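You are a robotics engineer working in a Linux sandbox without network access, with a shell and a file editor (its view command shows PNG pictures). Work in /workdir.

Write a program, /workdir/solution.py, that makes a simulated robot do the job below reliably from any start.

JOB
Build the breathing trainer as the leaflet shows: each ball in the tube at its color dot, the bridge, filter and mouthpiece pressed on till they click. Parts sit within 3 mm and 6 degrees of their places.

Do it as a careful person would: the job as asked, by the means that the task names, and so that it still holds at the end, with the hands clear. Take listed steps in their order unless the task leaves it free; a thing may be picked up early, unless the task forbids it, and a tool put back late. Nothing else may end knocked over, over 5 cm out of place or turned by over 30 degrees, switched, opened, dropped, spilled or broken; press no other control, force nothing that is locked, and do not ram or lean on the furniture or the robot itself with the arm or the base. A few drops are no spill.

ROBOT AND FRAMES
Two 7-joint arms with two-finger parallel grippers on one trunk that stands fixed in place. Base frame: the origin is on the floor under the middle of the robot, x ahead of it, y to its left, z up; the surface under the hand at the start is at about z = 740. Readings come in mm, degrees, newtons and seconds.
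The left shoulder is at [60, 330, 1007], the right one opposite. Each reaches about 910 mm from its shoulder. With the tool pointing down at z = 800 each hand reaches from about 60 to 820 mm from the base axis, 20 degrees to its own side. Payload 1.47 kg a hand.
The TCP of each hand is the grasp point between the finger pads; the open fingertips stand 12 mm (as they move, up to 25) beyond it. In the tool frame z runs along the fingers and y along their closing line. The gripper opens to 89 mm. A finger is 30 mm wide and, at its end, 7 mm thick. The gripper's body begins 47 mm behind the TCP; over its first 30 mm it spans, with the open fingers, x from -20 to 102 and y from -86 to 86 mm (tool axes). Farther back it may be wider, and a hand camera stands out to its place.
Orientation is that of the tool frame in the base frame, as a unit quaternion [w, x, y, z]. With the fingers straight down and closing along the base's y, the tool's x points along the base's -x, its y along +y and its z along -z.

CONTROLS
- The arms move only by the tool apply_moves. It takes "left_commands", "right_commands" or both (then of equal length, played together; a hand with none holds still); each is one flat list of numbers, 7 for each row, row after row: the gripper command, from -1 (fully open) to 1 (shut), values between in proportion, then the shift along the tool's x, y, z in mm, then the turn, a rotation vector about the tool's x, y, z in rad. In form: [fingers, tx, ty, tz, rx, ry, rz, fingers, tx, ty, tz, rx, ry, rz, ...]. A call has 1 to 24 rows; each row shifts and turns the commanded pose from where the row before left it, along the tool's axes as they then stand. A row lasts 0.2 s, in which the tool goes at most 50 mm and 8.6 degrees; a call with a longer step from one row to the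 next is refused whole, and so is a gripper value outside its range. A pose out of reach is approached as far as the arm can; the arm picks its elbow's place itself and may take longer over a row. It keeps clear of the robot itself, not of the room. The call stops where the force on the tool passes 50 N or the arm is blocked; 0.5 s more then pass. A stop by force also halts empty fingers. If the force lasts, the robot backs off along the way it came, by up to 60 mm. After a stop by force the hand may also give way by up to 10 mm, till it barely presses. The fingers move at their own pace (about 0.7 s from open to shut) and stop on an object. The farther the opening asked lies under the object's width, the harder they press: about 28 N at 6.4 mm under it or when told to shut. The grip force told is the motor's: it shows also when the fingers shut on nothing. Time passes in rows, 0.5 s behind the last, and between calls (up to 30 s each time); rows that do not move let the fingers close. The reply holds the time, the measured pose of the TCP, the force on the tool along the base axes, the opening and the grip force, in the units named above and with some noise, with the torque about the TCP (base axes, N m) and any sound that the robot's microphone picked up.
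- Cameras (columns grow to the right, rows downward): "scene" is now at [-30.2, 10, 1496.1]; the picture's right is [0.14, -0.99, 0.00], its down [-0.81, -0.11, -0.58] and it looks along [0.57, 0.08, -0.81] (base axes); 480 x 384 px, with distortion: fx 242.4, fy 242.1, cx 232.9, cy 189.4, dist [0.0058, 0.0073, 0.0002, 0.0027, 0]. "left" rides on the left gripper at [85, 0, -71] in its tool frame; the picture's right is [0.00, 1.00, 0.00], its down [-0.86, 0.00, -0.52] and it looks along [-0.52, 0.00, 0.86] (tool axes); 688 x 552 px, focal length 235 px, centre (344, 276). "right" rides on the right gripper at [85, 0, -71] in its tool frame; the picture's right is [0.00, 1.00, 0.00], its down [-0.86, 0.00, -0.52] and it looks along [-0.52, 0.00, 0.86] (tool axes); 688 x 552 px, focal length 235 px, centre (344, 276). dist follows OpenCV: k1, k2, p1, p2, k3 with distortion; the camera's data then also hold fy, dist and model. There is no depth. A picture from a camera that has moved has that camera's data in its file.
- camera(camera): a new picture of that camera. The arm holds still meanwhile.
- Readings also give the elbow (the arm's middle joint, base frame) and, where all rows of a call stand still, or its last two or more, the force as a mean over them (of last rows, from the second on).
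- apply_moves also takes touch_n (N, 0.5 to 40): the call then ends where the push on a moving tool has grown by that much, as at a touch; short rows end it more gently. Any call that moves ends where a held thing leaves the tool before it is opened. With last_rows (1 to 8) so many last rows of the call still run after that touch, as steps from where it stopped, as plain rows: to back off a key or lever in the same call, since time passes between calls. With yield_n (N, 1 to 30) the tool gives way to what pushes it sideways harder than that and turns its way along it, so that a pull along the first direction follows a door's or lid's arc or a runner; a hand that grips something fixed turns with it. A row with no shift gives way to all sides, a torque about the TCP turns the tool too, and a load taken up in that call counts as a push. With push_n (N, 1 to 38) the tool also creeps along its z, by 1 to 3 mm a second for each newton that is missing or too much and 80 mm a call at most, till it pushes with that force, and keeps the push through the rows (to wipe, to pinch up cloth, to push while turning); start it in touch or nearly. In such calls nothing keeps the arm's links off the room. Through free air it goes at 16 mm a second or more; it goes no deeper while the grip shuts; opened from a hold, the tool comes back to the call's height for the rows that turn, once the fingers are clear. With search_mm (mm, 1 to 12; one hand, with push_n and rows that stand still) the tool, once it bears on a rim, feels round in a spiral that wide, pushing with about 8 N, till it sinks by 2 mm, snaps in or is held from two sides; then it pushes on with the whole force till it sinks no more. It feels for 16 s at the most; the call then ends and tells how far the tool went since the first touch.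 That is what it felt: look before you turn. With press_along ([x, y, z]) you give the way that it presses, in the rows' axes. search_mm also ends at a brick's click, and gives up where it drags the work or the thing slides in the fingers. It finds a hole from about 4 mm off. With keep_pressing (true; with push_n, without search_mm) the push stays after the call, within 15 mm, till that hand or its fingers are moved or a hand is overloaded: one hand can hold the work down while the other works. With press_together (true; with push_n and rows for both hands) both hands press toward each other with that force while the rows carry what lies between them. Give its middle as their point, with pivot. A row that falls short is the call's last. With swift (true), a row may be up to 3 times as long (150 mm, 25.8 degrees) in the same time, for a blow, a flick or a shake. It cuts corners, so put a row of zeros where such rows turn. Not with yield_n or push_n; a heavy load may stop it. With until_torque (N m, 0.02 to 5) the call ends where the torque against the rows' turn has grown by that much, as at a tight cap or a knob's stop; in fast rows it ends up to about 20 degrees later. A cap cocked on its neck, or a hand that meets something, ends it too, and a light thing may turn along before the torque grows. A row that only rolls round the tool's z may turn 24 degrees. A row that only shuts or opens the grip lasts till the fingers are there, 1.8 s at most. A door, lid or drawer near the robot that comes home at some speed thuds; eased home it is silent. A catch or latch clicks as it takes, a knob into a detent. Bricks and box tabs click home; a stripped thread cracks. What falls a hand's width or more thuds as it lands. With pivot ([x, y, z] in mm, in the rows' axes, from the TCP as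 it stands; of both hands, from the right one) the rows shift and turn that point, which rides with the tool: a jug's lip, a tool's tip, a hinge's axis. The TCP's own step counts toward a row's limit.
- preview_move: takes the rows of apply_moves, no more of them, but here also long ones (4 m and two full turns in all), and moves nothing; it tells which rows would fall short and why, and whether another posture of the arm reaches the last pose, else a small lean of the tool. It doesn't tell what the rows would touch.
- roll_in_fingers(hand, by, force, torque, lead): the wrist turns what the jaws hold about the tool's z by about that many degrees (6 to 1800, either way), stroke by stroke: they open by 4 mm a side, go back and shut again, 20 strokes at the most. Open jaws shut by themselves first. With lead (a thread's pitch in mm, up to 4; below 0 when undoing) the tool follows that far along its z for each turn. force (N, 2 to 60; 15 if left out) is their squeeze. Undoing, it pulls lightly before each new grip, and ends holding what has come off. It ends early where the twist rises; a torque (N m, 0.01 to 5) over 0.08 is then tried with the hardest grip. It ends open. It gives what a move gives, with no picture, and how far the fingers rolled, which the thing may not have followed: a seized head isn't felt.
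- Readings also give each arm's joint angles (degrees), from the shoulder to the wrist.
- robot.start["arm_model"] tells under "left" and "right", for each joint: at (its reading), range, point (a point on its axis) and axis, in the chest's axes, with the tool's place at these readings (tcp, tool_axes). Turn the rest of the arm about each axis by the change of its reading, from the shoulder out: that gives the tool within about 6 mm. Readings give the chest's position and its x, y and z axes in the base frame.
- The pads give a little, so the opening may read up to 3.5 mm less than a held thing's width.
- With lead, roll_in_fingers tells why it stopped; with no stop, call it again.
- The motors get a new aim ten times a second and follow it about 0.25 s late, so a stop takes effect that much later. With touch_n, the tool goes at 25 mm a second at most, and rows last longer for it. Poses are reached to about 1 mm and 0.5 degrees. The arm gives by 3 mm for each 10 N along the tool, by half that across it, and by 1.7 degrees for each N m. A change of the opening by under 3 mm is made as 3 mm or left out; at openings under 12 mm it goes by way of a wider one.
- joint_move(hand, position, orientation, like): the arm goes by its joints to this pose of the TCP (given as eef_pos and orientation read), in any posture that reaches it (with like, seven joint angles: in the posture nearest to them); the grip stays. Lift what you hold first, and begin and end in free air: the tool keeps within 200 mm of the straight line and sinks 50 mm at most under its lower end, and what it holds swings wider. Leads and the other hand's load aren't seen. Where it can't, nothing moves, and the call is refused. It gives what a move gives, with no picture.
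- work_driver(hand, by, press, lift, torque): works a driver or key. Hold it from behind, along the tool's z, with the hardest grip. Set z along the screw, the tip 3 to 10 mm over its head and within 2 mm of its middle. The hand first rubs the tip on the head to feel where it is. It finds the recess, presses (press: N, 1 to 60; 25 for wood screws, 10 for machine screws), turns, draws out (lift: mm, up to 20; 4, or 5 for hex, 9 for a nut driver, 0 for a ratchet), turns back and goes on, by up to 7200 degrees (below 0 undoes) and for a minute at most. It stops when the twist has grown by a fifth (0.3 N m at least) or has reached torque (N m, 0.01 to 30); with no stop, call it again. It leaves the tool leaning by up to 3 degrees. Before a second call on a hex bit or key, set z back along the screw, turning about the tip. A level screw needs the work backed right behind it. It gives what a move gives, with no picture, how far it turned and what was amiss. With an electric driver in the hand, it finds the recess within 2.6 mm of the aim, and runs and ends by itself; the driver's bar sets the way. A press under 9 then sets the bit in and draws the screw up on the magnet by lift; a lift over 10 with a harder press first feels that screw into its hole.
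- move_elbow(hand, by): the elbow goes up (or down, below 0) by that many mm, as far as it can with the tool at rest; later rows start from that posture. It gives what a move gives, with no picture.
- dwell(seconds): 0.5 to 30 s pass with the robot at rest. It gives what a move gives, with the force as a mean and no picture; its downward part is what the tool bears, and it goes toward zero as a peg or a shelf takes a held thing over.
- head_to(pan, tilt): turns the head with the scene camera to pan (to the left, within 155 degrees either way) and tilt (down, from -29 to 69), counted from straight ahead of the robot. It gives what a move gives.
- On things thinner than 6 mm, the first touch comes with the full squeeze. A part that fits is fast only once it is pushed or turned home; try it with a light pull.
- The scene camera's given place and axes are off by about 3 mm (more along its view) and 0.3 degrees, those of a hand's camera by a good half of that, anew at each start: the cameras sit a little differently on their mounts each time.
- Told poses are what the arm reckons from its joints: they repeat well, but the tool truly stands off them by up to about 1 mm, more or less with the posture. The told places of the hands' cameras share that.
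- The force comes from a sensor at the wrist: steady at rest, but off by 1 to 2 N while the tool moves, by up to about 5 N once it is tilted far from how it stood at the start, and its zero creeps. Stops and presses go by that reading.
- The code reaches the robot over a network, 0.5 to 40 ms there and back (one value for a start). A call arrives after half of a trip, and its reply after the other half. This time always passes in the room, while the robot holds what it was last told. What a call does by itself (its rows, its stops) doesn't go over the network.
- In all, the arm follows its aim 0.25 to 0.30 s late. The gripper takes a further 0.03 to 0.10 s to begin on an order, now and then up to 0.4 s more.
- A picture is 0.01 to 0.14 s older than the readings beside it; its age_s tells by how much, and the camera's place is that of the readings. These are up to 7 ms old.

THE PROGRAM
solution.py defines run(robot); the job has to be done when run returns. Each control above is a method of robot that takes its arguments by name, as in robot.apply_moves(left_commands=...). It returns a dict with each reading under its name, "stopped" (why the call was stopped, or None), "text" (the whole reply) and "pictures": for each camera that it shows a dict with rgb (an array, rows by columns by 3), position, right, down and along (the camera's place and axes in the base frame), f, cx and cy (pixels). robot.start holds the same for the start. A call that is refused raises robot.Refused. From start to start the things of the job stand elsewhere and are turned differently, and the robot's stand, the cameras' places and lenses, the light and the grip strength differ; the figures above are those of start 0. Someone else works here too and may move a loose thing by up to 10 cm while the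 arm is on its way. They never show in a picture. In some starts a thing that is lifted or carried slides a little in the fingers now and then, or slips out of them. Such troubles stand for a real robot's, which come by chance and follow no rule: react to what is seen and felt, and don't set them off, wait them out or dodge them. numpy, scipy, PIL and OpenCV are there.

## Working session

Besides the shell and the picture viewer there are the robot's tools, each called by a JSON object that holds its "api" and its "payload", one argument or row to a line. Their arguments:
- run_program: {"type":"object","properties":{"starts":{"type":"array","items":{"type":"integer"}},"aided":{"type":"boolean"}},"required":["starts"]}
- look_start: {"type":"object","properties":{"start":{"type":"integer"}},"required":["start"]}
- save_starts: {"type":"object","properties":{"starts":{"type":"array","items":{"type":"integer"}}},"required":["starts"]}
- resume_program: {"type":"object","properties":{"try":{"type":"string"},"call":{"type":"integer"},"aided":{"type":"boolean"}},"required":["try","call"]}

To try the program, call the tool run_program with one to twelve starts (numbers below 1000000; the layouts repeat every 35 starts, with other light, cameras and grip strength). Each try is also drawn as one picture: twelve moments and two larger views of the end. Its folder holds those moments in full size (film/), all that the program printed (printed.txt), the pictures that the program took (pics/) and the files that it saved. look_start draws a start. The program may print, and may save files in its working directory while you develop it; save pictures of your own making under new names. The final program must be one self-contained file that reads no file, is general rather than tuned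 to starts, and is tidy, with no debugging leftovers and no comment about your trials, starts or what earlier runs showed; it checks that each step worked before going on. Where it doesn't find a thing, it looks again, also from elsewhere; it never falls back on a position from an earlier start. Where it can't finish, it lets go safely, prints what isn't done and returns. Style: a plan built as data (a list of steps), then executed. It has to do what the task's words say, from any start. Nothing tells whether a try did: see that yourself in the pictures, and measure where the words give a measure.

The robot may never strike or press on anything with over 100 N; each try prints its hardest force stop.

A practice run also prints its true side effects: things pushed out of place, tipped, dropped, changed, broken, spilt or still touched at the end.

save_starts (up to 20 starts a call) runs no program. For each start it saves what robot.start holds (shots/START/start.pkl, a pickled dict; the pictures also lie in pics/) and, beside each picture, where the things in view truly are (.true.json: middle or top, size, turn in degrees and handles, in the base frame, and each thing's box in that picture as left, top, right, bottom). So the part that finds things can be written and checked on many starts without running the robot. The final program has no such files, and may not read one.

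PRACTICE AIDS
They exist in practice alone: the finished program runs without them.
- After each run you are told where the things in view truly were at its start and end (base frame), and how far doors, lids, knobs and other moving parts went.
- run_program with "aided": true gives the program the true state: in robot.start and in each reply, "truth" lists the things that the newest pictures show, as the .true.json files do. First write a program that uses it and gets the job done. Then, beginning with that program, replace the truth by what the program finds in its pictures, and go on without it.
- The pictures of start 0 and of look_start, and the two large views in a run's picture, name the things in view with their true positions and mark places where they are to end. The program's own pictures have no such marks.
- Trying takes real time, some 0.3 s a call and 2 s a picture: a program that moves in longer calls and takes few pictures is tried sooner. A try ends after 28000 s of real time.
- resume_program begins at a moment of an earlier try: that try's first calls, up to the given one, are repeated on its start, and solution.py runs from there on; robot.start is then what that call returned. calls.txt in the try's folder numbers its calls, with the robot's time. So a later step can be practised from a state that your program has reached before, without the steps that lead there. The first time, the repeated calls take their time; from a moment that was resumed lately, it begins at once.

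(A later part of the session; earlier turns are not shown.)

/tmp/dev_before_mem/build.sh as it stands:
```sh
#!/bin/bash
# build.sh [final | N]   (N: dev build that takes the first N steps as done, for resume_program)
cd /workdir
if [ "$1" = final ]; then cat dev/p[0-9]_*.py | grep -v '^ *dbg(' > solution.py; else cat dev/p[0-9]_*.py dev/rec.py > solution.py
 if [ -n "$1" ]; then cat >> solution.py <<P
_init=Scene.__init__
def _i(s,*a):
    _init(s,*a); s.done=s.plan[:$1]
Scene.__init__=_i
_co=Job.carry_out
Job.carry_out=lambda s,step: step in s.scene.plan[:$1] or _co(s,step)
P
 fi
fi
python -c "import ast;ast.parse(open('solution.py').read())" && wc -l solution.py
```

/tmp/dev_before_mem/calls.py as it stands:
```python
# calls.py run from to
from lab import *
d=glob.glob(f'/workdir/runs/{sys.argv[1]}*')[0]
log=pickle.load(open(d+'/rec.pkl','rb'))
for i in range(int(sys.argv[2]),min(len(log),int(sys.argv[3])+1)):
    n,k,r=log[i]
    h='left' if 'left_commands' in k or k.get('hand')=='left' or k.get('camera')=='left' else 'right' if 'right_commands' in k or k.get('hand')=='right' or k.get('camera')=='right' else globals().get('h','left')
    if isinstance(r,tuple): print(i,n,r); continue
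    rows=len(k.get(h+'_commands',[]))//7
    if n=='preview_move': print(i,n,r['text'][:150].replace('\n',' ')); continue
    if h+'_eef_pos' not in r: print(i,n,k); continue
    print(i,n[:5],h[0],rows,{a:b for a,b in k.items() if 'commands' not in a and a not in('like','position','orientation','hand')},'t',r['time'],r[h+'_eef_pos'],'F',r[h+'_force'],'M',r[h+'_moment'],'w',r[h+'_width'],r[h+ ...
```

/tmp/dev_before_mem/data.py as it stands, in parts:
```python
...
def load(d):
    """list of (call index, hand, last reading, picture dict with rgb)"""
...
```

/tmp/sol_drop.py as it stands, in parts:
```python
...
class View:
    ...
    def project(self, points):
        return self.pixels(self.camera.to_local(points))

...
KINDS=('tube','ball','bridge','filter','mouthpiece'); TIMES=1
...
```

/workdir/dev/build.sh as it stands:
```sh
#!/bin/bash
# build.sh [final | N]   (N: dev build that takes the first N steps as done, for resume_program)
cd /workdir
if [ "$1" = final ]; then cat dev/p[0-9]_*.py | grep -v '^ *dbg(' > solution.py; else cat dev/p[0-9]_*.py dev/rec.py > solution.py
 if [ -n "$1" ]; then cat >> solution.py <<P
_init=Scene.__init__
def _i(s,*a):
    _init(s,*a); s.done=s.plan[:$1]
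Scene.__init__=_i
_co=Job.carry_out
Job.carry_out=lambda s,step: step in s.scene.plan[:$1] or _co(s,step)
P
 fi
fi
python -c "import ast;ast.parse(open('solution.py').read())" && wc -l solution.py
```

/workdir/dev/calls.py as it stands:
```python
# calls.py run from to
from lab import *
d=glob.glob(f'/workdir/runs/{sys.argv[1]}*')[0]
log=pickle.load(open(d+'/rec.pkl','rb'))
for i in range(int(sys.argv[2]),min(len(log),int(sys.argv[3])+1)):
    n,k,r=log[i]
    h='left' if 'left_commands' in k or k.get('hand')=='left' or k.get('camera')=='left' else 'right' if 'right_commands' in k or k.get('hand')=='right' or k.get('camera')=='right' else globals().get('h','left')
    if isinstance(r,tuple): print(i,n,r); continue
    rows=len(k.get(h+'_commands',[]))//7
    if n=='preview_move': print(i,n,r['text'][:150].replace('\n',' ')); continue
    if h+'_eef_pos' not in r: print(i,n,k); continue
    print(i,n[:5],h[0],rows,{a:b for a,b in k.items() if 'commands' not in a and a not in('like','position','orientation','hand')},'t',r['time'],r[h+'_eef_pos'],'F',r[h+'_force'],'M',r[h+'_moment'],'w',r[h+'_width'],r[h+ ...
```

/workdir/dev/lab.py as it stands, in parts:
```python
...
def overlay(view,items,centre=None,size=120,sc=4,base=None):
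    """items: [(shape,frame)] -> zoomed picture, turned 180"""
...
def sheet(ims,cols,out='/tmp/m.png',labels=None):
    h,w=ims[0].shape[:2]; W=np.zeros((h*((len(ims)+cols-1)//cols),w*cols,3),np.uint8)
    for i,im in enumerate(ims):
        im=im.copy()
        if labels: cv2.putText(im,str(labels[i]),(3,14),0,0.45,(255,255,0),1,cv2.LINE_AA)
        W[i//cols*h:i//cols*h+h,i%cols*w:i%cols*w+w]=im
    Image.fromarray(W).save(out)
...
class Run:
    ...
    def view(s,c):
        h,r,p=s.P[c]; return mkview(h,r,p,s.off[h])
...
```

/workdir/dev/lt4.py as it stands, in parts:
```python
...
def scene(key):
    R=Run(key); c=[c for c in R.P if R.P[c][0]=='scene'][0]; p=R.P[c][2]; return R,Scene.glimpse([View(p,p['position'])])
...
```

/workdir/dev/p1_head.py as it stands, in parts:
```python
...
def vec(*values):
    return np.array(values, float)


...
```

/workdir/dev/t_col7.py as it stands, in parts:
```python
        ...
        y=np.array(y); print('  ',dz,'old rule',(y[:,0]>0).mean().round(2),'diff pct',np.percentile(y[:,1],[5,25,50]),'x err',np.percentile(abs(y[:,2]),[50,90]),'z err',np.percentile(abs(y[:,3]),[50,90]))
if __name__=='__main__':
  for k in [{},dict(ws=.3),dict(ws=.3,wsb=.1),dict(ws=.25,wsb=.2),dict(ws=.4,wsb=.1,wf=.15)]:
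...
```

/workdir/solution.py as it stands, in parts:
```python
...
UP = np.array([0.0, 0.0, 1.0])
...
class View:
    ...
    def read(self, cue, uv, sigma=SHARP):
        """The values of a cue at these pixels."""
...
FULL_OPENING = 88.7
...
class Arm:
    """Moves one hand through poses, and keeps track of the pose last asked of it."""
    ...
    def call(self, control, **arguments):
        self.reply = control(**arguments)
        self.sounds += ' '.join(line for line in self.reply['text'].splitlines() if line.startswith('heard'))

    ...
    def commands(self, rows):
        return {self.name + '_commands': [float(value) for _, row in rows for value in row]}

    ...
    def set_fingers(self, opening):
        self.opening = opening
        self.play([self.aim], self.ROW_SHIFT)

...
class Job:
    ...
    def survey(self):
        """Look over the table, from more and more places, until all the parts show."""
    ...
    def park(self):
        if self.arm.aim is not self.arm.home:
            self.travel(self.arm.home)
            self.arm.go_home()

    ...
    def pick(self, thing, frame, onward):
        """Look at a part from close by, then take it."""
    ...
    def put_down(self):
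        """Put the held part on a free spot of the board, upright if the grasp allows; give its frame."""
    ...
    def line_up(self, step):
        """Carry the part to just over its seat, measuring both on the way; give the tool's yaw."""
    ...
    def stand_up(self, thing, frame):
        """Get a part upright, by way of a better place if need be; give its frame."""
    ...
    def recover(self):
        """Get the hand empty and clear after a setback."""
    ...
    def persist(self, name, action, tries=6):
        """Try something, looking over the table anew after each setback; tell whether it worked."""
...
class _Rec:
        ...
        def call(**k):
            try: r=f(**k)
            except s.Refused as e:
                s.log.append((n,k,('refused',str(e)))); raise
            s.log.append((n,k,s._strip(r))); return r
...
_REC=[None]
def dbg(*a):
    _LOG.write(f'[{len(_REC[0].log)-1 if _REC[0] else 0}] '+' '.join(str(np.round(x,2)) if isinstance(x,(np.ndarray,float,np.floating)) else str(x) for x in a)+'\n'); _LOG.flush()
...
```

```bash
cd /workdir && dev/py dev/calls.py 034_start396 90 96; dev/py dev/calls.py 034_start396 184 188;  dev/py dev/calls.py 034_start396 219 222; cat > /tmp/q.py <<'E'
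import pickle,glob,os,numpy as np
for d in sorted(glob.glob('/workdir/runs/0*')):
    if not os.path.exists(d+'/rec.pkl'): continue
    try: log=pickle.load(open(d+'/rec.pkl','rb'))
    except Exception: continue
    for i,(n,k,r) in enumerate(log):
        if isinstance(r,dict) and r.get('stopped') and 'left the tool' in r['stopped']:
            h='left' if 'left hand' in r['stopped'] else 'right'
            j=i
            while j>0 and not(isinstance(log[j][2],dict) and log[j][2].get(h+'_gripper_force',9)<3): j-=1
            g=log[j+1][2]
            print(os.path.basename(d),i,r['stopped'][11:17],'t since grip',round(r['time']-g['time'],1),'moved',np.round(np.subtract(r[h+'_eef_pos'],g[h+'_eef_pos'])),'w',g[h+'_width'],r[h+'_width'],'gf',g[h+'_gripper_force'],[l for l in r['text'].splitlines() if l.startswith('heard')])
E
python /tmp/q.py
```

```text
90 apply l 10 {'touch_n': 5} t 127.9 [549.6, 169.7, 853.3] F [0.1, -0.1, -0.1] M [0.01, 0.01, 0.01] w 44.0 0.0  
91 apply l 1 {} t 129.0 [549.7, 169.9, 853.1] F [-0.2, -0.4, 0.0] M [0.07, 0.04, 0.01] w 28.1 28.2  
92 apply l 2 {} t 130.0 [549.8, 169.8, 871.0] F [0.2, -0.1, -0.6] M [0.02, 0.04, -0.01] w 28.1 27.9  
93 apply l 15 {} t 131.2 [535.9, 143.5, 931.2] F [0.0, -0.4, 0.1] M [0.05, 0.01, 0.0] w 0.0 22.5 stopped in row 5 (left hand): the held thing left the tool; the commanded pose is now the measured one 
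94 apply l 3 {} t 132.3 [536.0, 143.5, 956.4] F [-0.1, -0.1, -0.4] M [0.03, -0.01, -0.01] w 0.0 22.4  
95 apply l 1 {} t 133.6 [536.3, 143.4, 956.3] F [-0.2, -0.2, -0.5] M [0.04, -0.03, 0.0] w 88.8 0.1  
96 preview_move every row is in reach
184 apply l 1 {} t 258.1 [589.4, 216.0, 852.6] F [0.0, -0.8, -0.1] M [0.11, 0.0, 0.01] w 28.1 27.4  
185 apply l 2 {} t 259.0 [589.3, 215.6, 870.6] F [0.0, -1.0, -0.4] M [0.16, 0.02, 0.0] w 28.1 27.6  
186 apply l 19 {} t 260.7 [561.1, 162.4, 939.3] F [0.3, -1.0, -0.3] M [0.16, 0.05, 0.0] w 0.0 15.6 stopped in row 6 (left hand): the held thing left the tool; the commanded pose is now the measured one 
187 apply l 3 {} t 261.8 [561.5, 162.7, 964.6] F [-0.1, -0.5, -0.6] M [0.08, -0.02, 0.0] w 0.0 15.9  
188 apply l 1 {} t 263.1 [561.3, 162.8, 964.3] F [0.2, -0.7, -0.4] M [0.11, 0.03, 0.01] w 88.8 0.0  
219 apply l 1 {} t 317.4 [575.3, 189.8, 852.6] F [0.0, -0.3, -0.7] M [0.07, 0.05, 0.01] w 28.1 27.6  
220 apply l 2 {} t 318.3 [575.2, 189.9, 871.0] F [0.1, -0.7, -0.6] M [0.11, 0.0, 0.01] w 28.1 28.1  
221 apply l 19 {} t 319.7 [556.7, 153.8, 932.2] F [-0.1, 0.1, -0.8] M [-0.02, -0.02, 0.0] w 0.0 22.7 stopped in row 5 (left hand): the held thing left the tool; the commanded pose is now the measured one ['heard: thud']
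222 apply l 3 {} t 320.8 [556.6, 154.0, 957.7] F [-0.1, -0.6, -0.6] M [0.09, -0.03, 0.01] w 0.0 22.5  
010_start72 316 row 1  t since grip 0.0 moved [0. 0. 0.] w 0.0 0.0 gf 22.5 []
016_start109 302 row 1  t since grip 0.5 moved [0. 0. 0.] w 0.0 0.0 gf 21.0 []
016_start109 337 row 13 t since grip 4.3 moved [-48.  58. 150.] w 23.2 0.0 gf 27.9 ['heard: thud']
023_start225 257 row 6  t since grip 2.5 moved [26. 32. 95.] w 32.0 0.0 gf 28.3 []
023_start241 70 row 14 t since grip 4.4 moved [-7. -6. 35.] w 23.6 0.0 gf 27.4 []
023_start241 441 row 5  t since grip 8.1 moved [-45. 113.  79.] w 24.0 0.0 gf 27.8 []
024_start227 349 row 16 t since grip 143.5 moved [167. 143.  31.] w 32.0 0.0 gf 27.7 []
026_start305 308 row 24 t since grip 6.7 moved [  4. 113.  69.] w 26.6 0.0 gf 28.2 []
027_start252 93 row 4  t since grip 2.2 moved [-19. -25.  74.] w 27.7 0.0 gf 28.0 []
031_start377 122 row 8  t since grip 3.0 moved [-41. -79. 113.] w 28.1 0.0 gf 28.0 ['heard: thud']
034_start396 93 row 5  t since grip 2.2 moved [-14. -26.  78.] w 28.1 0.0 gf 28.2 []
034_start396 186 row 6  t since grip 2.6 moved [-28. -54.  87.] w 28.1 0.0 gf 27.4 []
034_start396 221 row 5  t since grip 2.3 moved [-19. -36.  80.] w 28.1 0.0 gf 27.6 ['heard: thud']
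```

```bash
cd /workdir && cat > dev/drop2.py <<'E'

# experiment: drop filter and bridge on purpose, see how they land
_D={}
_jinit=Job.__init__
def _ji(s,robot):
    _jinit(s,robot); _D['job']=s; _D['rng']=np.random.default_rng(int(abs(robot.start['left_eef_pos'][0]*10)+robot.start['pictures']['scene']['rgb'].sum())%100000); _D['left']=None
Job.__init__=_ji
_play=Arm.play
def _pl(arm,path,shift,**o):
    D=_D
    if D['left'] is None: return _play(arm,path,shift,**o)
    rows=arm.rows(path,shift,arm.ROW_TURN)
    if len(rows)<=D['left']:
        D['left']-=len(rows); return _play(arm,path,shift,**o)
    n=D['left']; D['left']=None; rows=rows[:min(n+2,24)]
    for _,r in rows[n:]: r[0]=1-2*min(arm.width+10,FULL_OPENING)/FULL_OPENING
    arm.call(arm.robot.apply_moves,**arm.commands(rows)); arm.aim,arm.asked=rows[-1][0],rows[-1][0].frame
    arm.opening=min(arm.width+10,FULL_OPENING); arm.set_fingers(arm.opening)
    D['at']=np.round(rows[min(n,len(rows)-1)][0].point-D['job'].scene.base.origin)
    dbg('DROP',D['job'].load.thing.name,'row',n,D['at'])
    arm.set_fingers(0)
    return 'dropped it on purpose'
Arm.play=_pl
def _truth(s,name):
    for n,k,r in reversed(_REC[0].log):
        for t in (r.get('truth',[]) if isinstance(r,dict) and n=='camera' else []):
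            if name in t['name']: return t
        if n=='apply_moves' and isinstance(r,dict) and max(r['left_gripper_force'],r['right_gripper_force'])>10: return None
def _r(s):
    s.persist('finding the kit', s.prepare)
    for step in KINDS(s.scene.plan):
        for k in range(TIMES):
            try:
                parts=[f for t,f in s.scene.loose if t is step.thing]
                if not parts: break
                s.pick(step.thing,s.stand_up(step.thing,parts[0]),s.scene.base.origin+150*UP)
                _D['left']=int(_D['rng'].integers(2,10))
                s.line_up(step); _D['left']=None; s.put_down()
            except (Setback,s.robot.Refused) as e:
                _D['left']=None
                if 'purpose' not in str(e): print(' ',e)
                with suppress(Setback,s.robot.Refused): s.recover()
                with suppress(Setback,s.robot.Refused): s.survey()
                t=_truth(s,step.thing.name); f=[round(f.lean) for th,f in s.scene.loose if th is step.thing]
                if 'purpose' in str(e): print(step.thing.name,'at',_D['at'],'->',t and (np.round(np.subtract(t['centre'],s.scene.base.origin)).tolist(),t.get('size')),'found',f); dbg('TRUTH',t)
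    s.park()
Job.run=_r
E
dev/build.sh; (echo "KINDS=lambda p:(p[7],p[6]);TIMES=4"; cat dev/drop2.py) >> solution.py; python -c "import ast;ast.parse(open('solution.py').read())"; cat shots/0/pics/*scene.true.json | head -c 900
```

```text
1765 solution.py
{"time_s": 0.0, "things": [{"name": "air tube", "centre": [621.0, 177.0, 801.0], "size": [28.0, 28.0, 105.0], "yaw": 4.0, "tilt": 0, "foot_top_z": [749.0, 854.0], "box": [210, 141, 219, 164]}, {"name": "float ball", "centre": [449.0, -146.0, 760.0], "size": [22.0, 22.0, 22.0], "yaw": -169.0, "tilt": 0, "foot_top_z": [749.0, 771.0], "box": [294, 202, 299, 209]}, {"name": "air tube", "centre": [520.0, 240.0, 801.0], "size": [28.0, 28.0, 105.0], "yaw": -90.0, "tilt": 0, "foot_top_z": [749.0, 854.0], "box": [187, 159, 198, 183]}, {"name": "float ball", "centre": [441.0, 233.0, 760.0], "size": [22.0, 22.0, 22.0], "yaw": 74.0, "tilt": 0, "foot_top_z": [749.0, 771.0], "box": [188, 193, 194, 198]}, {"name": "air tube", "centre": [504.0, 161.0, 801.0], "size": [28.0, 28.0, 105.0], "yaw": 31.0, "tilt": 0, "foot_top_z": [749.0, 854.0], "box": [208, 164, 218, 189]}, {"name": "float ball", "centre": 
```

{"api": "run_program", "payload": {
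  "starts": [700,703,707,712,716,721],
  "aided": true
}}

```text
start 700: the program ran to its end; ended at 342 s after 216 calls; force stops 0; side effects: none; picture: runs/035_start700/film.png
truly, at the start (base frame, mm): air tube middle [621.0, 177.0, 801.0], turned 4.0 degrees; float ball middle [449.0, -146.0, 760.0], turned -169.0 degrees; air tube middle [520.0, 240.0, 801.0], turned -90.0 degrees; float ball middle [441.0, 233.0, 760.0], turned 74.0 degrees; air tube middle [504.0, 161.0, 801.0], turned 31.0 degrees; float ball middle [356.0, -40.0, 760.0], turned -176.0 degrees; top bridge middle [414.0, 82.0, 759.0], turned 82.0 degrees; air filter middle [519.0, -105.0, 768.0], turned 35.0 degrees; hose mouthpiece middle [590.0, -151.0, 762.0], turned -86.0 degrees; trainer base middle [508.0, 20.0, 809.0], turned -90.0 degrees; trainer kit board middle [490.0, 20.0, 750.0], turned -90.0 degrees; breathing trainer leaflet middle [801.0, 51.0, 873.0], turned -83.0 degrees; day cup middle [560.0, -374.0, 755.0], turned -90.0 degrees; day cup middle [630.0, -353.0, 755.0], turned -90.0 degrees
truly, at the end (base frame, mm): air tube middle [621.0, 177.0, 801.0], turned 4.0 degrees; float ball middle [449.0, -146.0, 760.0], turned -169.0 degrees; air tube middle [520.0, 240.0, 801.0], turned -90.0 degrees; float ball middle [441.0, 233.0, 760.0], turned 74.0 degrees; air tube middle [504.0, 161.0, 801.0], turned 31.0 degrees; float ball middle [356.0, -40.0, 760.0], turned -176.0 degrees; top bridge middle [146.0, 151.0, 56.0], turned -24.0 degrees; air filter middle [427.0, -36.0, 771.0], turned -48.0 degrees; hose mouthpiece middle [687.0, -154.0, 753.0], turned -7.0 degrees; day cup middle [560.0, -374.0, 755.0], turned -90.0 degrees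; day cup middle [560.0, -447.0, 755.0], turned -90.0 degrees; day cup middle [560.0, -520.0, 755.0], turned -90.0 degrees; day cup middle [630.0, -353.0, 755.0], turned -90.0 degrees; day cup middle [630.0, -425.0, 755.0], turned -90.0 degrees; day cup middle [630.0, -497.0, 755.0], turned -90.0 degrees
filter at [-23.   8. 158.] -> ([-18.0, 7.0, 35.0], [46.0, 46.0, 39.0]) found [0]
filter at [-28.  35. 181.] -> ([-80.0, -56.0, 22.0], [46.0, 46.0, 39.0]) found []
bridge at [-52.  66. 164.] -> ([-361.0, 131.0, -693.0], [136.0, 32.0, 21.0]) found []

start 703: the program ran to its end; ended at 580 s after 434 calls; force stops 0; side effects: none; picture: runs/035_start703/film.png
truly, at the start (base frame, mm): air tube middle [529.0, 156.0, 801.0], turned -138.0 degrees; float ball middle [336.0, -169.0, 760.0], turned -144.0 degrees; air tube middle [470.0, 240.0, 801.0], turned -90.0 degrees; float ball middle [365.0, 255.0, 760.0], turned -81.0 degrees; air tube middle [425.0, 170.0, 801.0], turned -90.0 degrees; float ball middle [310.0, -16.0, 760.0], turned -87.0 degrees; top bridge middle [355.0, 40.0, 759.0], turned -90.0 degrees; air filter middle [455.0, -120.0, 768.0], turned -90.0 degrees; hose mouthpiece middle [510.0, -190.0, 791.0], turned -90.0 degrees; trainer base middle [458.0, 20.0, 809.0], turned -90.0 degrees; trainer kit board middle [440.0, 20.0, 750.0], turned -90.0 degrees; breathing trainer leaflet middle [806.0, -2.0, 873.0], turned -75.0 degrees; day cup middle [580.0, -353.0, 755.0], turned -90.0 degrees; day cup middle [510.0, -374.0, 755.0], turned -90.0 degrees; timer battery middle [660.0, -367.0, 769.0], turned -90.0 degrees; battery block middle [660.0, -390.0, 749.0], turned -90.0 degrees
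truly, at the end (base frame, mm): air tube middle [529.0, 156.0, 801.0], turned -138.0 degrees; float ball middle [336.0, -169.0, 760.0], turned -144.0 degrees; air tube middle [470.0, 240.0, 801.0], turned -90.0 degrees; float ball middle [365.0, 255.0, 760.0], turned -81.0 degrees; air tube middle [425.0, 170.0, 801.0], turned -90.0 degrees; float ball middle [310.0, -16.0, 760.0], turned -87.0 degrees; top bridge middle [377.0, 93.0, 759.0], turned -114.0 degrees; air filter middle [441.0, -116.0, 771.0], turned -24.0 degrees; hose mouthpiece middle [510.0, -190.0, 791.0], turned -90.0 degrees; day cup middle [510.0, -374.0, 755.0], turned -90.0 degrees; day cup middle [510.0, -447.0, 755.0], turned -90.0 degrees; day cup middle [510.0, -520.0, 755.0], turned -90.0 degrees; day cup middle [580.0, -353.0, 755.0], turned -90.0 degrees; day cup middle [580.0, -425.0, 755.0], turned -90.0 degrees; day cup middle [580.0, -497.0, 755.0], turned -90.0 degrees; timer battery middle [660.0, -367.0, 769.0], turned -90.0 degrees
  the filter is not where it was
filter at [ -57. -126.   97.] -> ([-17.0, -136.0, 22.0], [46.0, 46.0, 39.0]) found []
bridge at [-60.  70. 165.] -> ([-79.0, 74.0, 10.0], [136.0, 32.0, 21.0]) found [0]
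bridge at [-82.  67. 100.] -> ([-79.0, 73.0, 10.0], [136.0, 32.0, 21.0]) found [0]
bridge at [-80.  72. 117.] -> ([-80.0, 72.0, 10.0], [136.0, 32.0, 21.0]) found [0]
bridge at [-83.  66. 152.] -> ([-81.0, 72.0, 10.0], [136.0, 32.0, 21.0]) found [0]

start 707: the program ran to its end; ended at 531 s after 397 calls; force stops 0; side effects: bt filter is still touched; picture: runs/035_start707/film.png
truly, at the start (base frame, mm): air tube middle [485.0, 222.0, 801.0], turned -7.0 degrees; float ball middle [261.0, -113.0, 760.0], turned 110.0 degrees; air tube middle [389.0, 282.0, 801.0], turned -94.0 degrees; float ball middle [314.0, 303.0, 760.0], turned -113.0 degrees; air tube middle [348.0, 223.0, 801.0], turned -171.0 degrees; float ball middle [242.0, -61.0, 751.0], turned -175.0 degrees; top bridge middle [281.0, 38.0, 759.0], turned 38.0 degrees; air filter middle [405.0, -70.0, 768.0], turned -90.0 degrees; hose mouthpiece middle [509.0, -147.0, 762.0], turned 114.0 degrees; trainer base middle [408.0, 70.0, 809.0], turned -90.0 degrees; trainer kit board middle [390.0, 70.0, 750.0], turned -90.0 degrees; breathing trainer leaflet middle [753.0, 35.0, 873.0], turned -81.0 degrees; day cup middle [530.0, -303.0, 755.0], turned -90.0 degrees; day cup middle [460.0, -324.0, 755.0], turned -90.0 degrees; timer battery middle [610.0, -317.0, 769.0], turned -90.0 degrees; battery block middle [610.0, -340.0, 749.0], turned -90.0 degrees
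truly, at the end (base frame, mm): air tube middle [485.0, 222.0, 801.0], turned -7.0 degrees; float ball middle [261.0, -113.0, 760.0], turned 110.0 degrees; air tube middle [389.0, 282.0, 801.0], turned -94.0 degrees; float ball middle [314.0, 303.0, 760.0], turned -113.0 degrees; air tube middle [348.0, 223.0, 801.0], turned -171.0 degrees; float ball middle [242.0, -61.0, 751.0], turned -175.0 degrees; top bridge middle [330.0, 5.0, 759.0], turned 92.0 degrees; air filter middle [180.0, 96.0, 752.0], turned -88.0 degrees; hose mouthpiece middle [499.0, -151.0, 762.0], turned -161.0 degrees; day cup middle [460.0, -324.0, 755.0], turned -90.0 degrees; day cup middle [460.0, -397.0, 755.0], turned -90.0 degrees; day cup middle [460.0, -470.0, 755.0], turned -90.0 degrees; day cup middle [530.0, -375.0, 755.0], turned -90.0 degrees; day cup middle [530.0, -303.0, 755.0], turned -90.0 degrees; day cup middle [530.0, -447.0, 755.0], turned -90.0 degrees; timer battery middle [610.0, -363.0, 769.0], turned -90.0 degrees
filter at [-21. -33. 130.] -> ([-16.0, -42.0, 35.0], [46.0, 46.0, 39.0]) found [0]
filter at [-34.  51. 166.] -> ([-231.0, 24.0, 3.0], [46.0, 46.0, 39.0]) found []
bridge at [-69. -57. 153.] -> ([-78.0, -65.0, 10.0], [136.0, 32.0, 21.0]) found [0]
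  no way to take the bridge
  no way to take the bridge
  no way to take the bridge

start 712: the program ran to its end; ended at 542 s after 374 calls; force stops 0; side effects: none; picture: runs/035_start712/film.png
truly, at the start (base frame, mm): air tube middle [454.0, 136.0, 801.0], turned 56.0 degrees; float ball middle [402.0, -227.0, 760.0], turned 98.0 degrees; air tube middle [420.0, 240.0, 801.0], turned -90.0 degrees; float ball middle [320.0, 220.0, 760.0], turned -90.0 degrees; air tube middle [400.0, 168.0, 801.0], turned 78.0 degrees; float ball middle [275.0, -101.0, 760.0], turned 6.0 degrees; top bridge middle [297.0, 79.0, 759.0], turned 119.0 degrees; air filter middle [403.0, -162.0, 768.0], turned 170.0 degrees; hose mouthpiece middle [488.0, -197.0, 762.0], turned 124.0 degrees; trainer base middle [408.0, 20.0, 809.0], turned -90.0 degrees; trainer kit board middle [390.0, 20.0, 750.0], turned -90.0 degrees; day cup middle [530.0, -353.0, 755.0], turned -90.0 degrees; day cup middle [460.0, -374.0, 755.0], turned -90.0 degrees; timer battery middle [610.0, -367.0, 769.0], turned -90.0 degrees; breathing trainer leaflet middle [766.0, 72.0, 873.0], turned -83.0 degrees; day cup middle [530.0, -425.0, 755.0], turned -90.0 degrees
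truly, at the end (base frame, mm): air tube middle [454.0, 136.0, 801.0], turned 56.0 degrees; float ball middle [402.0, -227.0, 760.0], turned 98.0 degrees; air tube middle [420.0, 240.0, 801.0], turned -90.0 degrees; float ball middle [320.0, 220.0, 760.0], turned -90.0 degrees; air tube middle [400.0, 168.0, 801.0], turned 78.0 degrees; float ball middle [275.0, -101.0, 760.0], turned 6.0 degrees; top bridge middle [342.0, 93.0, 759.0], turned 84.0 degrees; air filter middle [418.0, -82.0, 771.0], turned 169.0 degrees; hose mouthpiece middle [488.0, -197.0, 762.0], turned 124.0 degrees; day cup middle [460.0, -374.0, 755.0], turned -90.0 degrees; day cup middle [460.0, -447.0, 755.0], turned -90.0 degrees; day cup middle [530.0, -353.0, 755.0], turned -90.0 degrees; day cup middle [530.0, -425.0, 755.0], turned -90.0 degrees; day cup middle [460.0, -520.0, 755.0], turned -90.0 degrees; day cup middle [530.0, -497.0, 755.0], turned -90.0 degrees; timer battery middle [610.0, -367.0, 769.0], turned -90.0 degrees
filter at [-17. -99. 107.] -> ([10.0, -102.0, 22.0], [46.0, 46.0, 39.0]) found []
bridge at [-100.   61.  102.] -> ([-100.0, 68.0, 10.0], [136.0, 32.0, 21.0]) found [0]
bridge at [-76.  69. 133.] -> ([-66.0, 73.0, 10.0], [136.0, 32.0, 21.0]) found [0]
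  no way to take the bridge
  no way to take the bridge

start 716: the program ran to its end; ended at 624 s after 447 calls; force stops 0; side effects: bt red on the floor; picture: runs/035_start716/film.png
truly, at the start (base frame, mm): air tube middle [470.0, 48.0, 801.0], turned 26.0 degrees; float ball middle [242.0, -198.0, 751.0], turned 45.0 degrees; air tube middle [420.0, 140.0, 801.0], turned -90.0 degrees; float ball middle [240.0, 145.0, 751.0], turned -168.0 degrees; air tube middle [375.0, 70.0, 801.0], turned -90.0 degrees; float ball middle [356.0, -208.0, 760.0], turned -98.0 degrees; top bridge middle [292.0, -88.0, 759.0], turned 87.0 degrees; air filter middle [419.0, -202.0, 768.0], turned 83.0 degrees; hose mouthpiece middle [491.0, -260.0, 762.0], turned -46.0 degrees; trainer base middle [408.0, -80.0, 809.0], turned -90.0 degrees; trainer kit board middle [390.0, -80.0, 750.0], turned -90.0 degrees; breathing trainer leaflet middle [729.0, 33.0, 873.0], turned -71.0 degrees
truly, at the end (base frame, mm): air tube middle [470.0, 48.0, 801.0], turned 26.0 degrees; air tube middle [420.0, 140.0, 801.0], turned -90.0 degrees; float ball middle [240.0, 145.0, 751.0], turned -168.0 degrees; air tube middle [375.0, 70.0, 801.0], turned -90.0 degrees; float ball middle [331.0, -262.0, 760.0], turned -91.0 degrees; top bridge middle [327.0, -153.0, 762.0], turned 87.0 degrees; air filter middle [395.0, -179.0, 769.0], turned 74.0 degrees; hose mouthpiece middle [476.0, -276.0, 762.0], turned -134.0 degrees; day cup middle [460.0, -474.0, 755.0], turned -90.0 degrees; day cup middle [530.0, -453.0, 755.0], turned -90.0 degrees; day cup middle [460.0, -547.0, 755.0], turned -90.0 degrees; day cup middle [530.0, -525.0, 755.0], turned -90.0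 degrees; timer battery middle [610.0, -467.0, 769.0], turned -90.0 degrees; trainer base middle [408.0, -80.0, 809.0], turned -90.0 degrees; day cup middle [460.0, -620.0, 755.0], turned -90.0 degrees; timer battery middle [610.0, -513.0, 769.0], turned -90.0 degrees
filter at [ -2. -81.  97.] -> ([5.0, -98.0, 20.0], [46.0, 46.0, 39.0]) found [0]
filter at [ -6. -47. 127.] -> ([-54.0, -103.0, 20.0], [46.0, 46.0, 39.0]) found []
  something is in the way of the right hand
bridge at [-123.  -71.  126.] -> ([-144.0, -60.0, 13.0], [136.0, 32.0, 21.0]) found [0]
bridge at [-75. -72. 151.] -> ([-104.0, -70.0, 13.0], [136.0, 32.0, 21.0]) found [0]
  something is in the way of the right hand

start 721: the program ran to its end; ended at 582 s after 413 calls; force stops 0; side effects: none; picture: runs/035_start721/film.png
truly, at the start (base frame, mm): air tube middle [501.0, 160.0, 801.0], turned 62.0 degrees; float ball middle [359.0, -201.0, 760.0], turned 105.0 degrees; air tube middle [420.0, 240.0, 801.0], turned -90.0 degrees; float ball middle [351.0, 206.0, 760.0], turned -110.0 degrees; air tube middle [375.0, 145.0, 801.0], turned -22.0 degrees; float ball middle [265.0, -155.0, 760.0], turned -150.0 degrees; top bridge middle [308.0, -34.0, 759.0], turned 89.0 degrees; air filter middle [417.0, -155.0, 768.0], turned -141.0 degrees; hose mouthpiece middle [481.0, -256.0, 757.0], turned 40.0 degrees; trainer base middle [408.0, 20.0, 809.0], turned -90.0 degrees; trainer kit board middle [390.0, 20.0, 750.0], turned -90.0 degrees; breathing trainer leaflet middle [745.0, -37.0, 873.0], turned -102.0 degrees; day cup middle [530.0, -353.0, 755.0], turned -90.0 degrees; day cup middle [460.0, -374.0, 755.0], turned -90.0 degrees; timer battery middle [610.0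, -367.0, 769.0], turned -90.0 degrees; battery block middle [610.0, -390.0, 749.0], turned -90.0 degrees
truly, at the end (base frame, mm): air tube middle [501.0, 160.0, 801.0], turned 62.0 degrees; float ball middle [359.0, -201.0, 760.0], turned 105.0 degrees; air tube middle [420.0, 240.0, 801.0], turned -90.0 degrees; float ball middle [351.0, 206.0, 760.0], turned -110.0 degrees; air tube middle [375.0, 145.0, 801.0], turned -22.0 degrees; float ball middle [265.0, -155.0, 760.0], turned -150.0 degrees; top bridge middle [348.0, -52.0, 759.0], turned 90.0 degrees; air filter middle [390.0, -149.0, 769.0], turned 134.0 degrees; hose mouthpiece middle [481.0, -256.0, 757.0], turned 40.0 degrees; day cup middle [460.0, -374.0, 755.0], turned -90.0 degrees; day cup middle [460.0, -447.0, 755.0], turned -90.0 degrees; day cup middle [530.0, -353.0, 755.0], turned -90.0 degrees; day cup middle [530.0, -425.0, 755.0], turned -90.0 degrees; day cup middle [460.0, -520.0, 755.0], turned -90.0 degrees; day cup middle [530.0, -497.0, 755.0], turned -90.0 degrees; timer battery middle [610.0, -367.0, 769.0], turned -90.0 degrees
filter at [  -3. -113.   99.] -> ([3.0, -131.0, 19.0], [46.0, 46.0, 39.0]) found [0]
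filter at [-11. -73. 106.] -> ([-17.0, -169.0, 20.0], [46.0, 46.0, 39.0]) found []
bridge at [-91. -56. 102.] -> ([-100.0, -54.0, 10.0], [136.0, 32.0, 21.0]) found [0]
bridge at [-60. -70. 164.] -> ([-59.0, -72.0, 10.0], [136.0, 32.0, 21.0]) found [0]
  no way to take the bridge
  no way to take the bridge
```

```bash
cd /workdir; grep -h TRUTH runs/035*/dbg.txt | grep filter | cut -c1-200; grep -v "found\|travel\|survey\|] base" runs/035_start716/dbg.txt | sed -n '4,60p' | cut -c1-170; cat > dev/t_tip.py <<'E'
from lab import *
def cases(pat='035'):
    out=[]
    for d in sorted(glob.glob(f'/workdir/runs/{pat}*')):
        R=Run(os.path.basename(d)); cur={}
        for c in sorted(R.P):
            if R.P[c][0]=='scene' or R.P[c][0] not in R.off: continue
            for t in R.log[c][2].get('truth',[]):
                if 'filter' in t['name'] and t['tilt']>20 and 745<t['centre'][2]<790:
                    key=next((k for k in cur if np.linalg.norm(np.subtract(k,t['centre']))<6),tuple(t['centre']))
                    cur.setdefault(key,[]).append((c,t))
        out+=[(R,v) for v in cur.values()]
    return out
if __name__=='__main__':
    ims=[];labs=[]
    for R,v in cases():
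        t=v[0][1]; print(R.dir[-3:],t['centre'],t['yaw'],t['tilt'],len(v))
        vs=sorted(v[:12],key=lambda x:-(x[1]['box'][2]-x[1]['box'][0]))[:4]
        for c,t in (vs*4)[:4]:
            w=R.view(c); ims.append(overlay(w,[],centre=w.project(vec(*t['centre'])),size=90,sc=2.6)); labs.append(f"{R.dir[-3:]} {c} {t['tilt']}")
    sheet(ims,4,labels=labs)
E
dev/py dev/t_tip.py
```

```text
[58] TRUTH {'name': 'air filter', 'centre': [489.0, 27.0, 784.0], 'size': [46.0, 46.0, 39.0], 'yaw': 72.0, 'tilt': 0, 'foot_top_z': [765.0, 804.0]}
[133] TRUTH {'name': 'air filter', 'centre': [427.0, -36.0, 771.0], 'size': [46.0, 46.0, 39.0], 'yaw': -48.0, 'tilt': 60, 'foot_top_z': [734.0, 808.0]}
[126] TRUTH {'name': 'air filter', 'centre': [441.0, -116.0, 771.0], 'size': [46.0, 46.0, 39.0], 'yaw': -24.0, 'tilt': 60, 'foot_top_z': [735.0, 807.0]}
[58] TRUTH {'name': 'air filter', 'centre': [392.0, 28.0, 784.0], 'size': [46.0, 46.0, 39.0], 'yaw': -67.0, 'tilt': 0, 'foot_top_z': [765.0, 804.0]}
[135] TRUTH {'name': 'air filter', 'centre': [177.0, 94.0, 752.0], 'size': [46.0, 46.0, 39.0], 'yaw': -98.0, 'tilt': 95, 'foot_top_z': [718.0, 786.0]}
[98] TRUTH {'name': 'air filter', 'centre': [418.0, -82.0, 771.0], 'size': [46.0, 46.0, 39.0], 'yaw': 168.0, 'tilt': 60, 'foot_top_z': [735.0, 807.0]}
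[58] TRUTH {'name': 'air filter', 'centre': [414.0, -178.0, 769.0], 'size': [46.0, 46.0, 39.0], 'yaw': 91.0, 'tilt': 0, 'foot_top_z': [749.0, 788.0]}
[135] TRUTH {'name': 'air filter', 'centre': [355.0, -183.0, 769.0], 'size': [46.0, 46.0, 39.0], 'yaw': 134.0, 'tilt': 129, 'foot_top_z': [734.0, 804.0]}
[58] TRUTH {'name': 'air filter', 'centre': [410.0, -111.0, 768.0], 'size': [46.0, 46.0, 39.0], 'yaw': -126.0, 'tilt': 0, 'foot_top_z': [749.0, 788.0]}
[135] TRUTH {'name': 'air filter', 'centre': [390.0, -149.0, 769.0], 'size': [46.0, 46.0, 39.0], 'yaw': 134.0, 'tilt': 131, 'foot_top_z': [733.0, 805.0]}
[23] lens right [-0.67 -0.04  2.87]
[24] grasp filter right cost 1.28 [ 416.57 -199.02  779.81] -45.0 22 62 [ 0.    0.   11.66] refused 0
[28] hover filter [ 419.19 -202.21  768.5 ] 0.0 0.0 shift 0.49 score 0.62
[29] grasp filter right cost 1.28 [ 416.1  -199.12  779.81] -45.0 22 62 [ 0.    0.   11.66] refused 0
[33] closed 45.6 [-0.1   0.22  0.79] [0.4 0.2 0.5]
[34] stance [np.float64(1.513023301847738), np.float64(3.1811023068904305), np.float64(7.345265336844536)]
[36] DROP filter row 3 [ -2. -81.  97.]
[58] TRUTH {'name': 'air filter', 'centre': [414.0, -178.0, 769.0], 'size': [46.0, 46.0, 39.0], 'yaw': 91.0, 'tilt': 0, 'foot_top_z': [749.0, 788.0]}
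[61] grasp filter right cost 14.59 [ 416.64 -175.31  802.65] -120.0 10 38 [ 0.    0.   20.46] refused 0
[65] hover filter [ 414.91 -178.69  768.5 ] 0.0 0.0 shift 0.31 score 0.53
[66] grasp filter right cost 14.59 [ 416.69 -175.61  802.65] -120.0 10 38 [ 0.    0.   20.46] refused 0
[70] closed 20.8 [0.71 0.01 0.05] [0.  0.6 0.3]
[71] stance [np.float64(1.510835066278486), np.float64(3.178702052217701), np.float64(4.343242063780849)]
[73] DROP filter row 6 [ -6. -47. 127.]
[135] TRUTH {'name': 'air filter', 'centre': [355.0, -183.0, 769.0], 'size': [46.0, 46.0, 39.0], 'yaw': 134.0, 'tilt': 129, 'foot_top_z': [734.0, 804.0]}
[138] grasp bridge right cost 34.74 [293.61 -79.68 778.54] -92.58 0 48 [-8.    0.   14.54] refused 0
[142] hover bridge [292.93 -87.76 759.5 ] -2.75 0.0 shift 0.33 score 0.75
[143] grasp bridge right cost 8.39 [293.31 -79.77 778.54] -92.75 0 48 [-8.    0.   14.54] refused 0
[147] closed 32.1 [-0.31 -0.23 -0.24] [0.  0.2 0.7]
[148] stance [np.float64(2.5298551067069015), np.float64(1.8731587731313974)]
[151] DROP bridge row 0 [-61. -62. 164.]
[216] grasp bridge right cost 20.44 [ 223.94 -152.75  769.54] -153.07 0 40 [ 0.    0.   14.54] refused 0
[220] hover bridge [ 222.63 -152.86  750.5 ] -62.35 0.0 shift 1.31 score 0.73
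[221] grasp bridge right cost 21.13 [ 222.63 -152.86  769.54] -152.35 0 40 [ 0.    0.   14.54] refused 0
[225] closed 32.4 [0.07 0.26 0.76] [-0.3 -0.1  0.5]
[226] stance [np.float64(2.531715226297722), np.float64(1.8539835458660978)]
[228] DROP bridge row 6 [-123.  -71.  126.]
[290] TRUTH {'name': 'top bridge', 'centre': [265.0, -140.0, 762.0], 'size': [136.0, 32.0, 21.0], 'yaw': 51.0, 'tilt': 45, 'foot_top_z': [743.0, 781.0]}
[293] grasp bridge right cost 3.72 [ 259.88 -141.76  778.54] -129.57 0 48 [ 4.    0.   14.54] refused 0
[297] hover bridge [ 262.23 -138.48  759.5 ] -40.08 0.0 shift 0.27 score 0.57
[298] grasp bridge right cost 3.73 [ 259.66 -141.55  778.54] -130.08 0 48 [ 4.    0.   14.54] refused 0
[302] closed 31.6 [-0.36  0.05 -0.64] [0.1 0.6 0.1]
[303] stance [np.float64(2.538998450440528), np.float64(1.8509059038002786)]
[305] DROP bridge row 6 [-75. -72. 151.]
[367] TRUTH {'name': 'top bridge', 'centre': [304.0, -150.0, 762.0], 'size': [136.0, 32.0, 21.0], 'yaw': 81.0, 'tilt': 175, 'foot_top_z': [749.0, 775.0]}
[370] grasp bridge right cost 0.49 [ 304.69 -148.67  778.54] -97.97 0 48 [ 0.    0.   14.54] refused 0
[374] hover bridge [ 303.24 -149.29  759.5 ] -9.59 0.0 shift 1.58 score 0.66
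[375] grasp bridge right cost 0.51 [ 303.24 -149.29  778.54] -99.59 0 48 [ 0.    0.   14.54] refused 0
[379] closed 32.4 [ 0.36  0.19 -0.64] [0.2 0.5 0.4]
[380] stance [np.float64(2.5330591718963267), np.float64(1.8558340649053848)]
[383] DROP bridge row 0 [-60. -70. 164.]
[447] wall 682.92 cpu 170.81
700 [427.0, -36.0, 771.0] -48.0 60 26Traceback (most recent call last):
  File "/workdir/dev/t_tip.py", line 18, in <module>
    vs=sorted(v[:12],key=lambda x:-(x[1]['box'][2]-x[1]['box'][0]))[:4]
       ~~~~~~^^^^^^^^^^^^^^^^^^^^^^^^^^^^^^^^^^^^^^^^^^^^^^^^^^^^^^
  File "/workdir/dev/t_tip.py", line 18, in <lambda>
    vs=sorted(v[:12],key=lambda x:-(x[1]['box'][2]-x[1]['box'][0]))[:4]
                                    ~~~~^^^^^^^
KeyError: 'box'
```

View /tmp/m.png

```text
The path /tmp/m.png does not exist. Please provide a valid path.
```

```bash
cd /workdir && python - <<'E'
s=open('dev/t_tip.py').read()
s=s.replace("vs=sorted(v[:12],key=lambda x:-(x[1]['box'][2]-x[1]['box'][0]))[:4]","vs=sorted(v[:12],key=lambda x:np.linalg.norm(np.subtract(R.P[x[0]][2]['position'],t['centre'])))[:4]")
s=s.replace("sheet(ims,4,","sheet(ims,8,").replace("size=90,sc=2.6","size=70,sc=2.8")
open('dev/t_tip.py','w').write(s)
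E
dev/py dev/t_tip.py
```

```text
700 [427.0, -36.0, 771.0] -48.0 60 26
703 [441.0, -116.0, 771.0] -24.0 60 64
707 [176.0, 91.0, 757.0] -117.0 114 6
707 [173.0, 95.0, 752.0] -110.0 95 7
707 [179.0, 94.0, 752.0] -91.0 95 48
712 [418.0, -82.0, 771.0] 168.0 60 62
716 [355.0, -183.0, 769.0] 134.0 129 13
716 [395.0, -180.0, 769.0] 74.0 132 51
721 [390.0, -149.0, 769.0] 134.0 131 62
```

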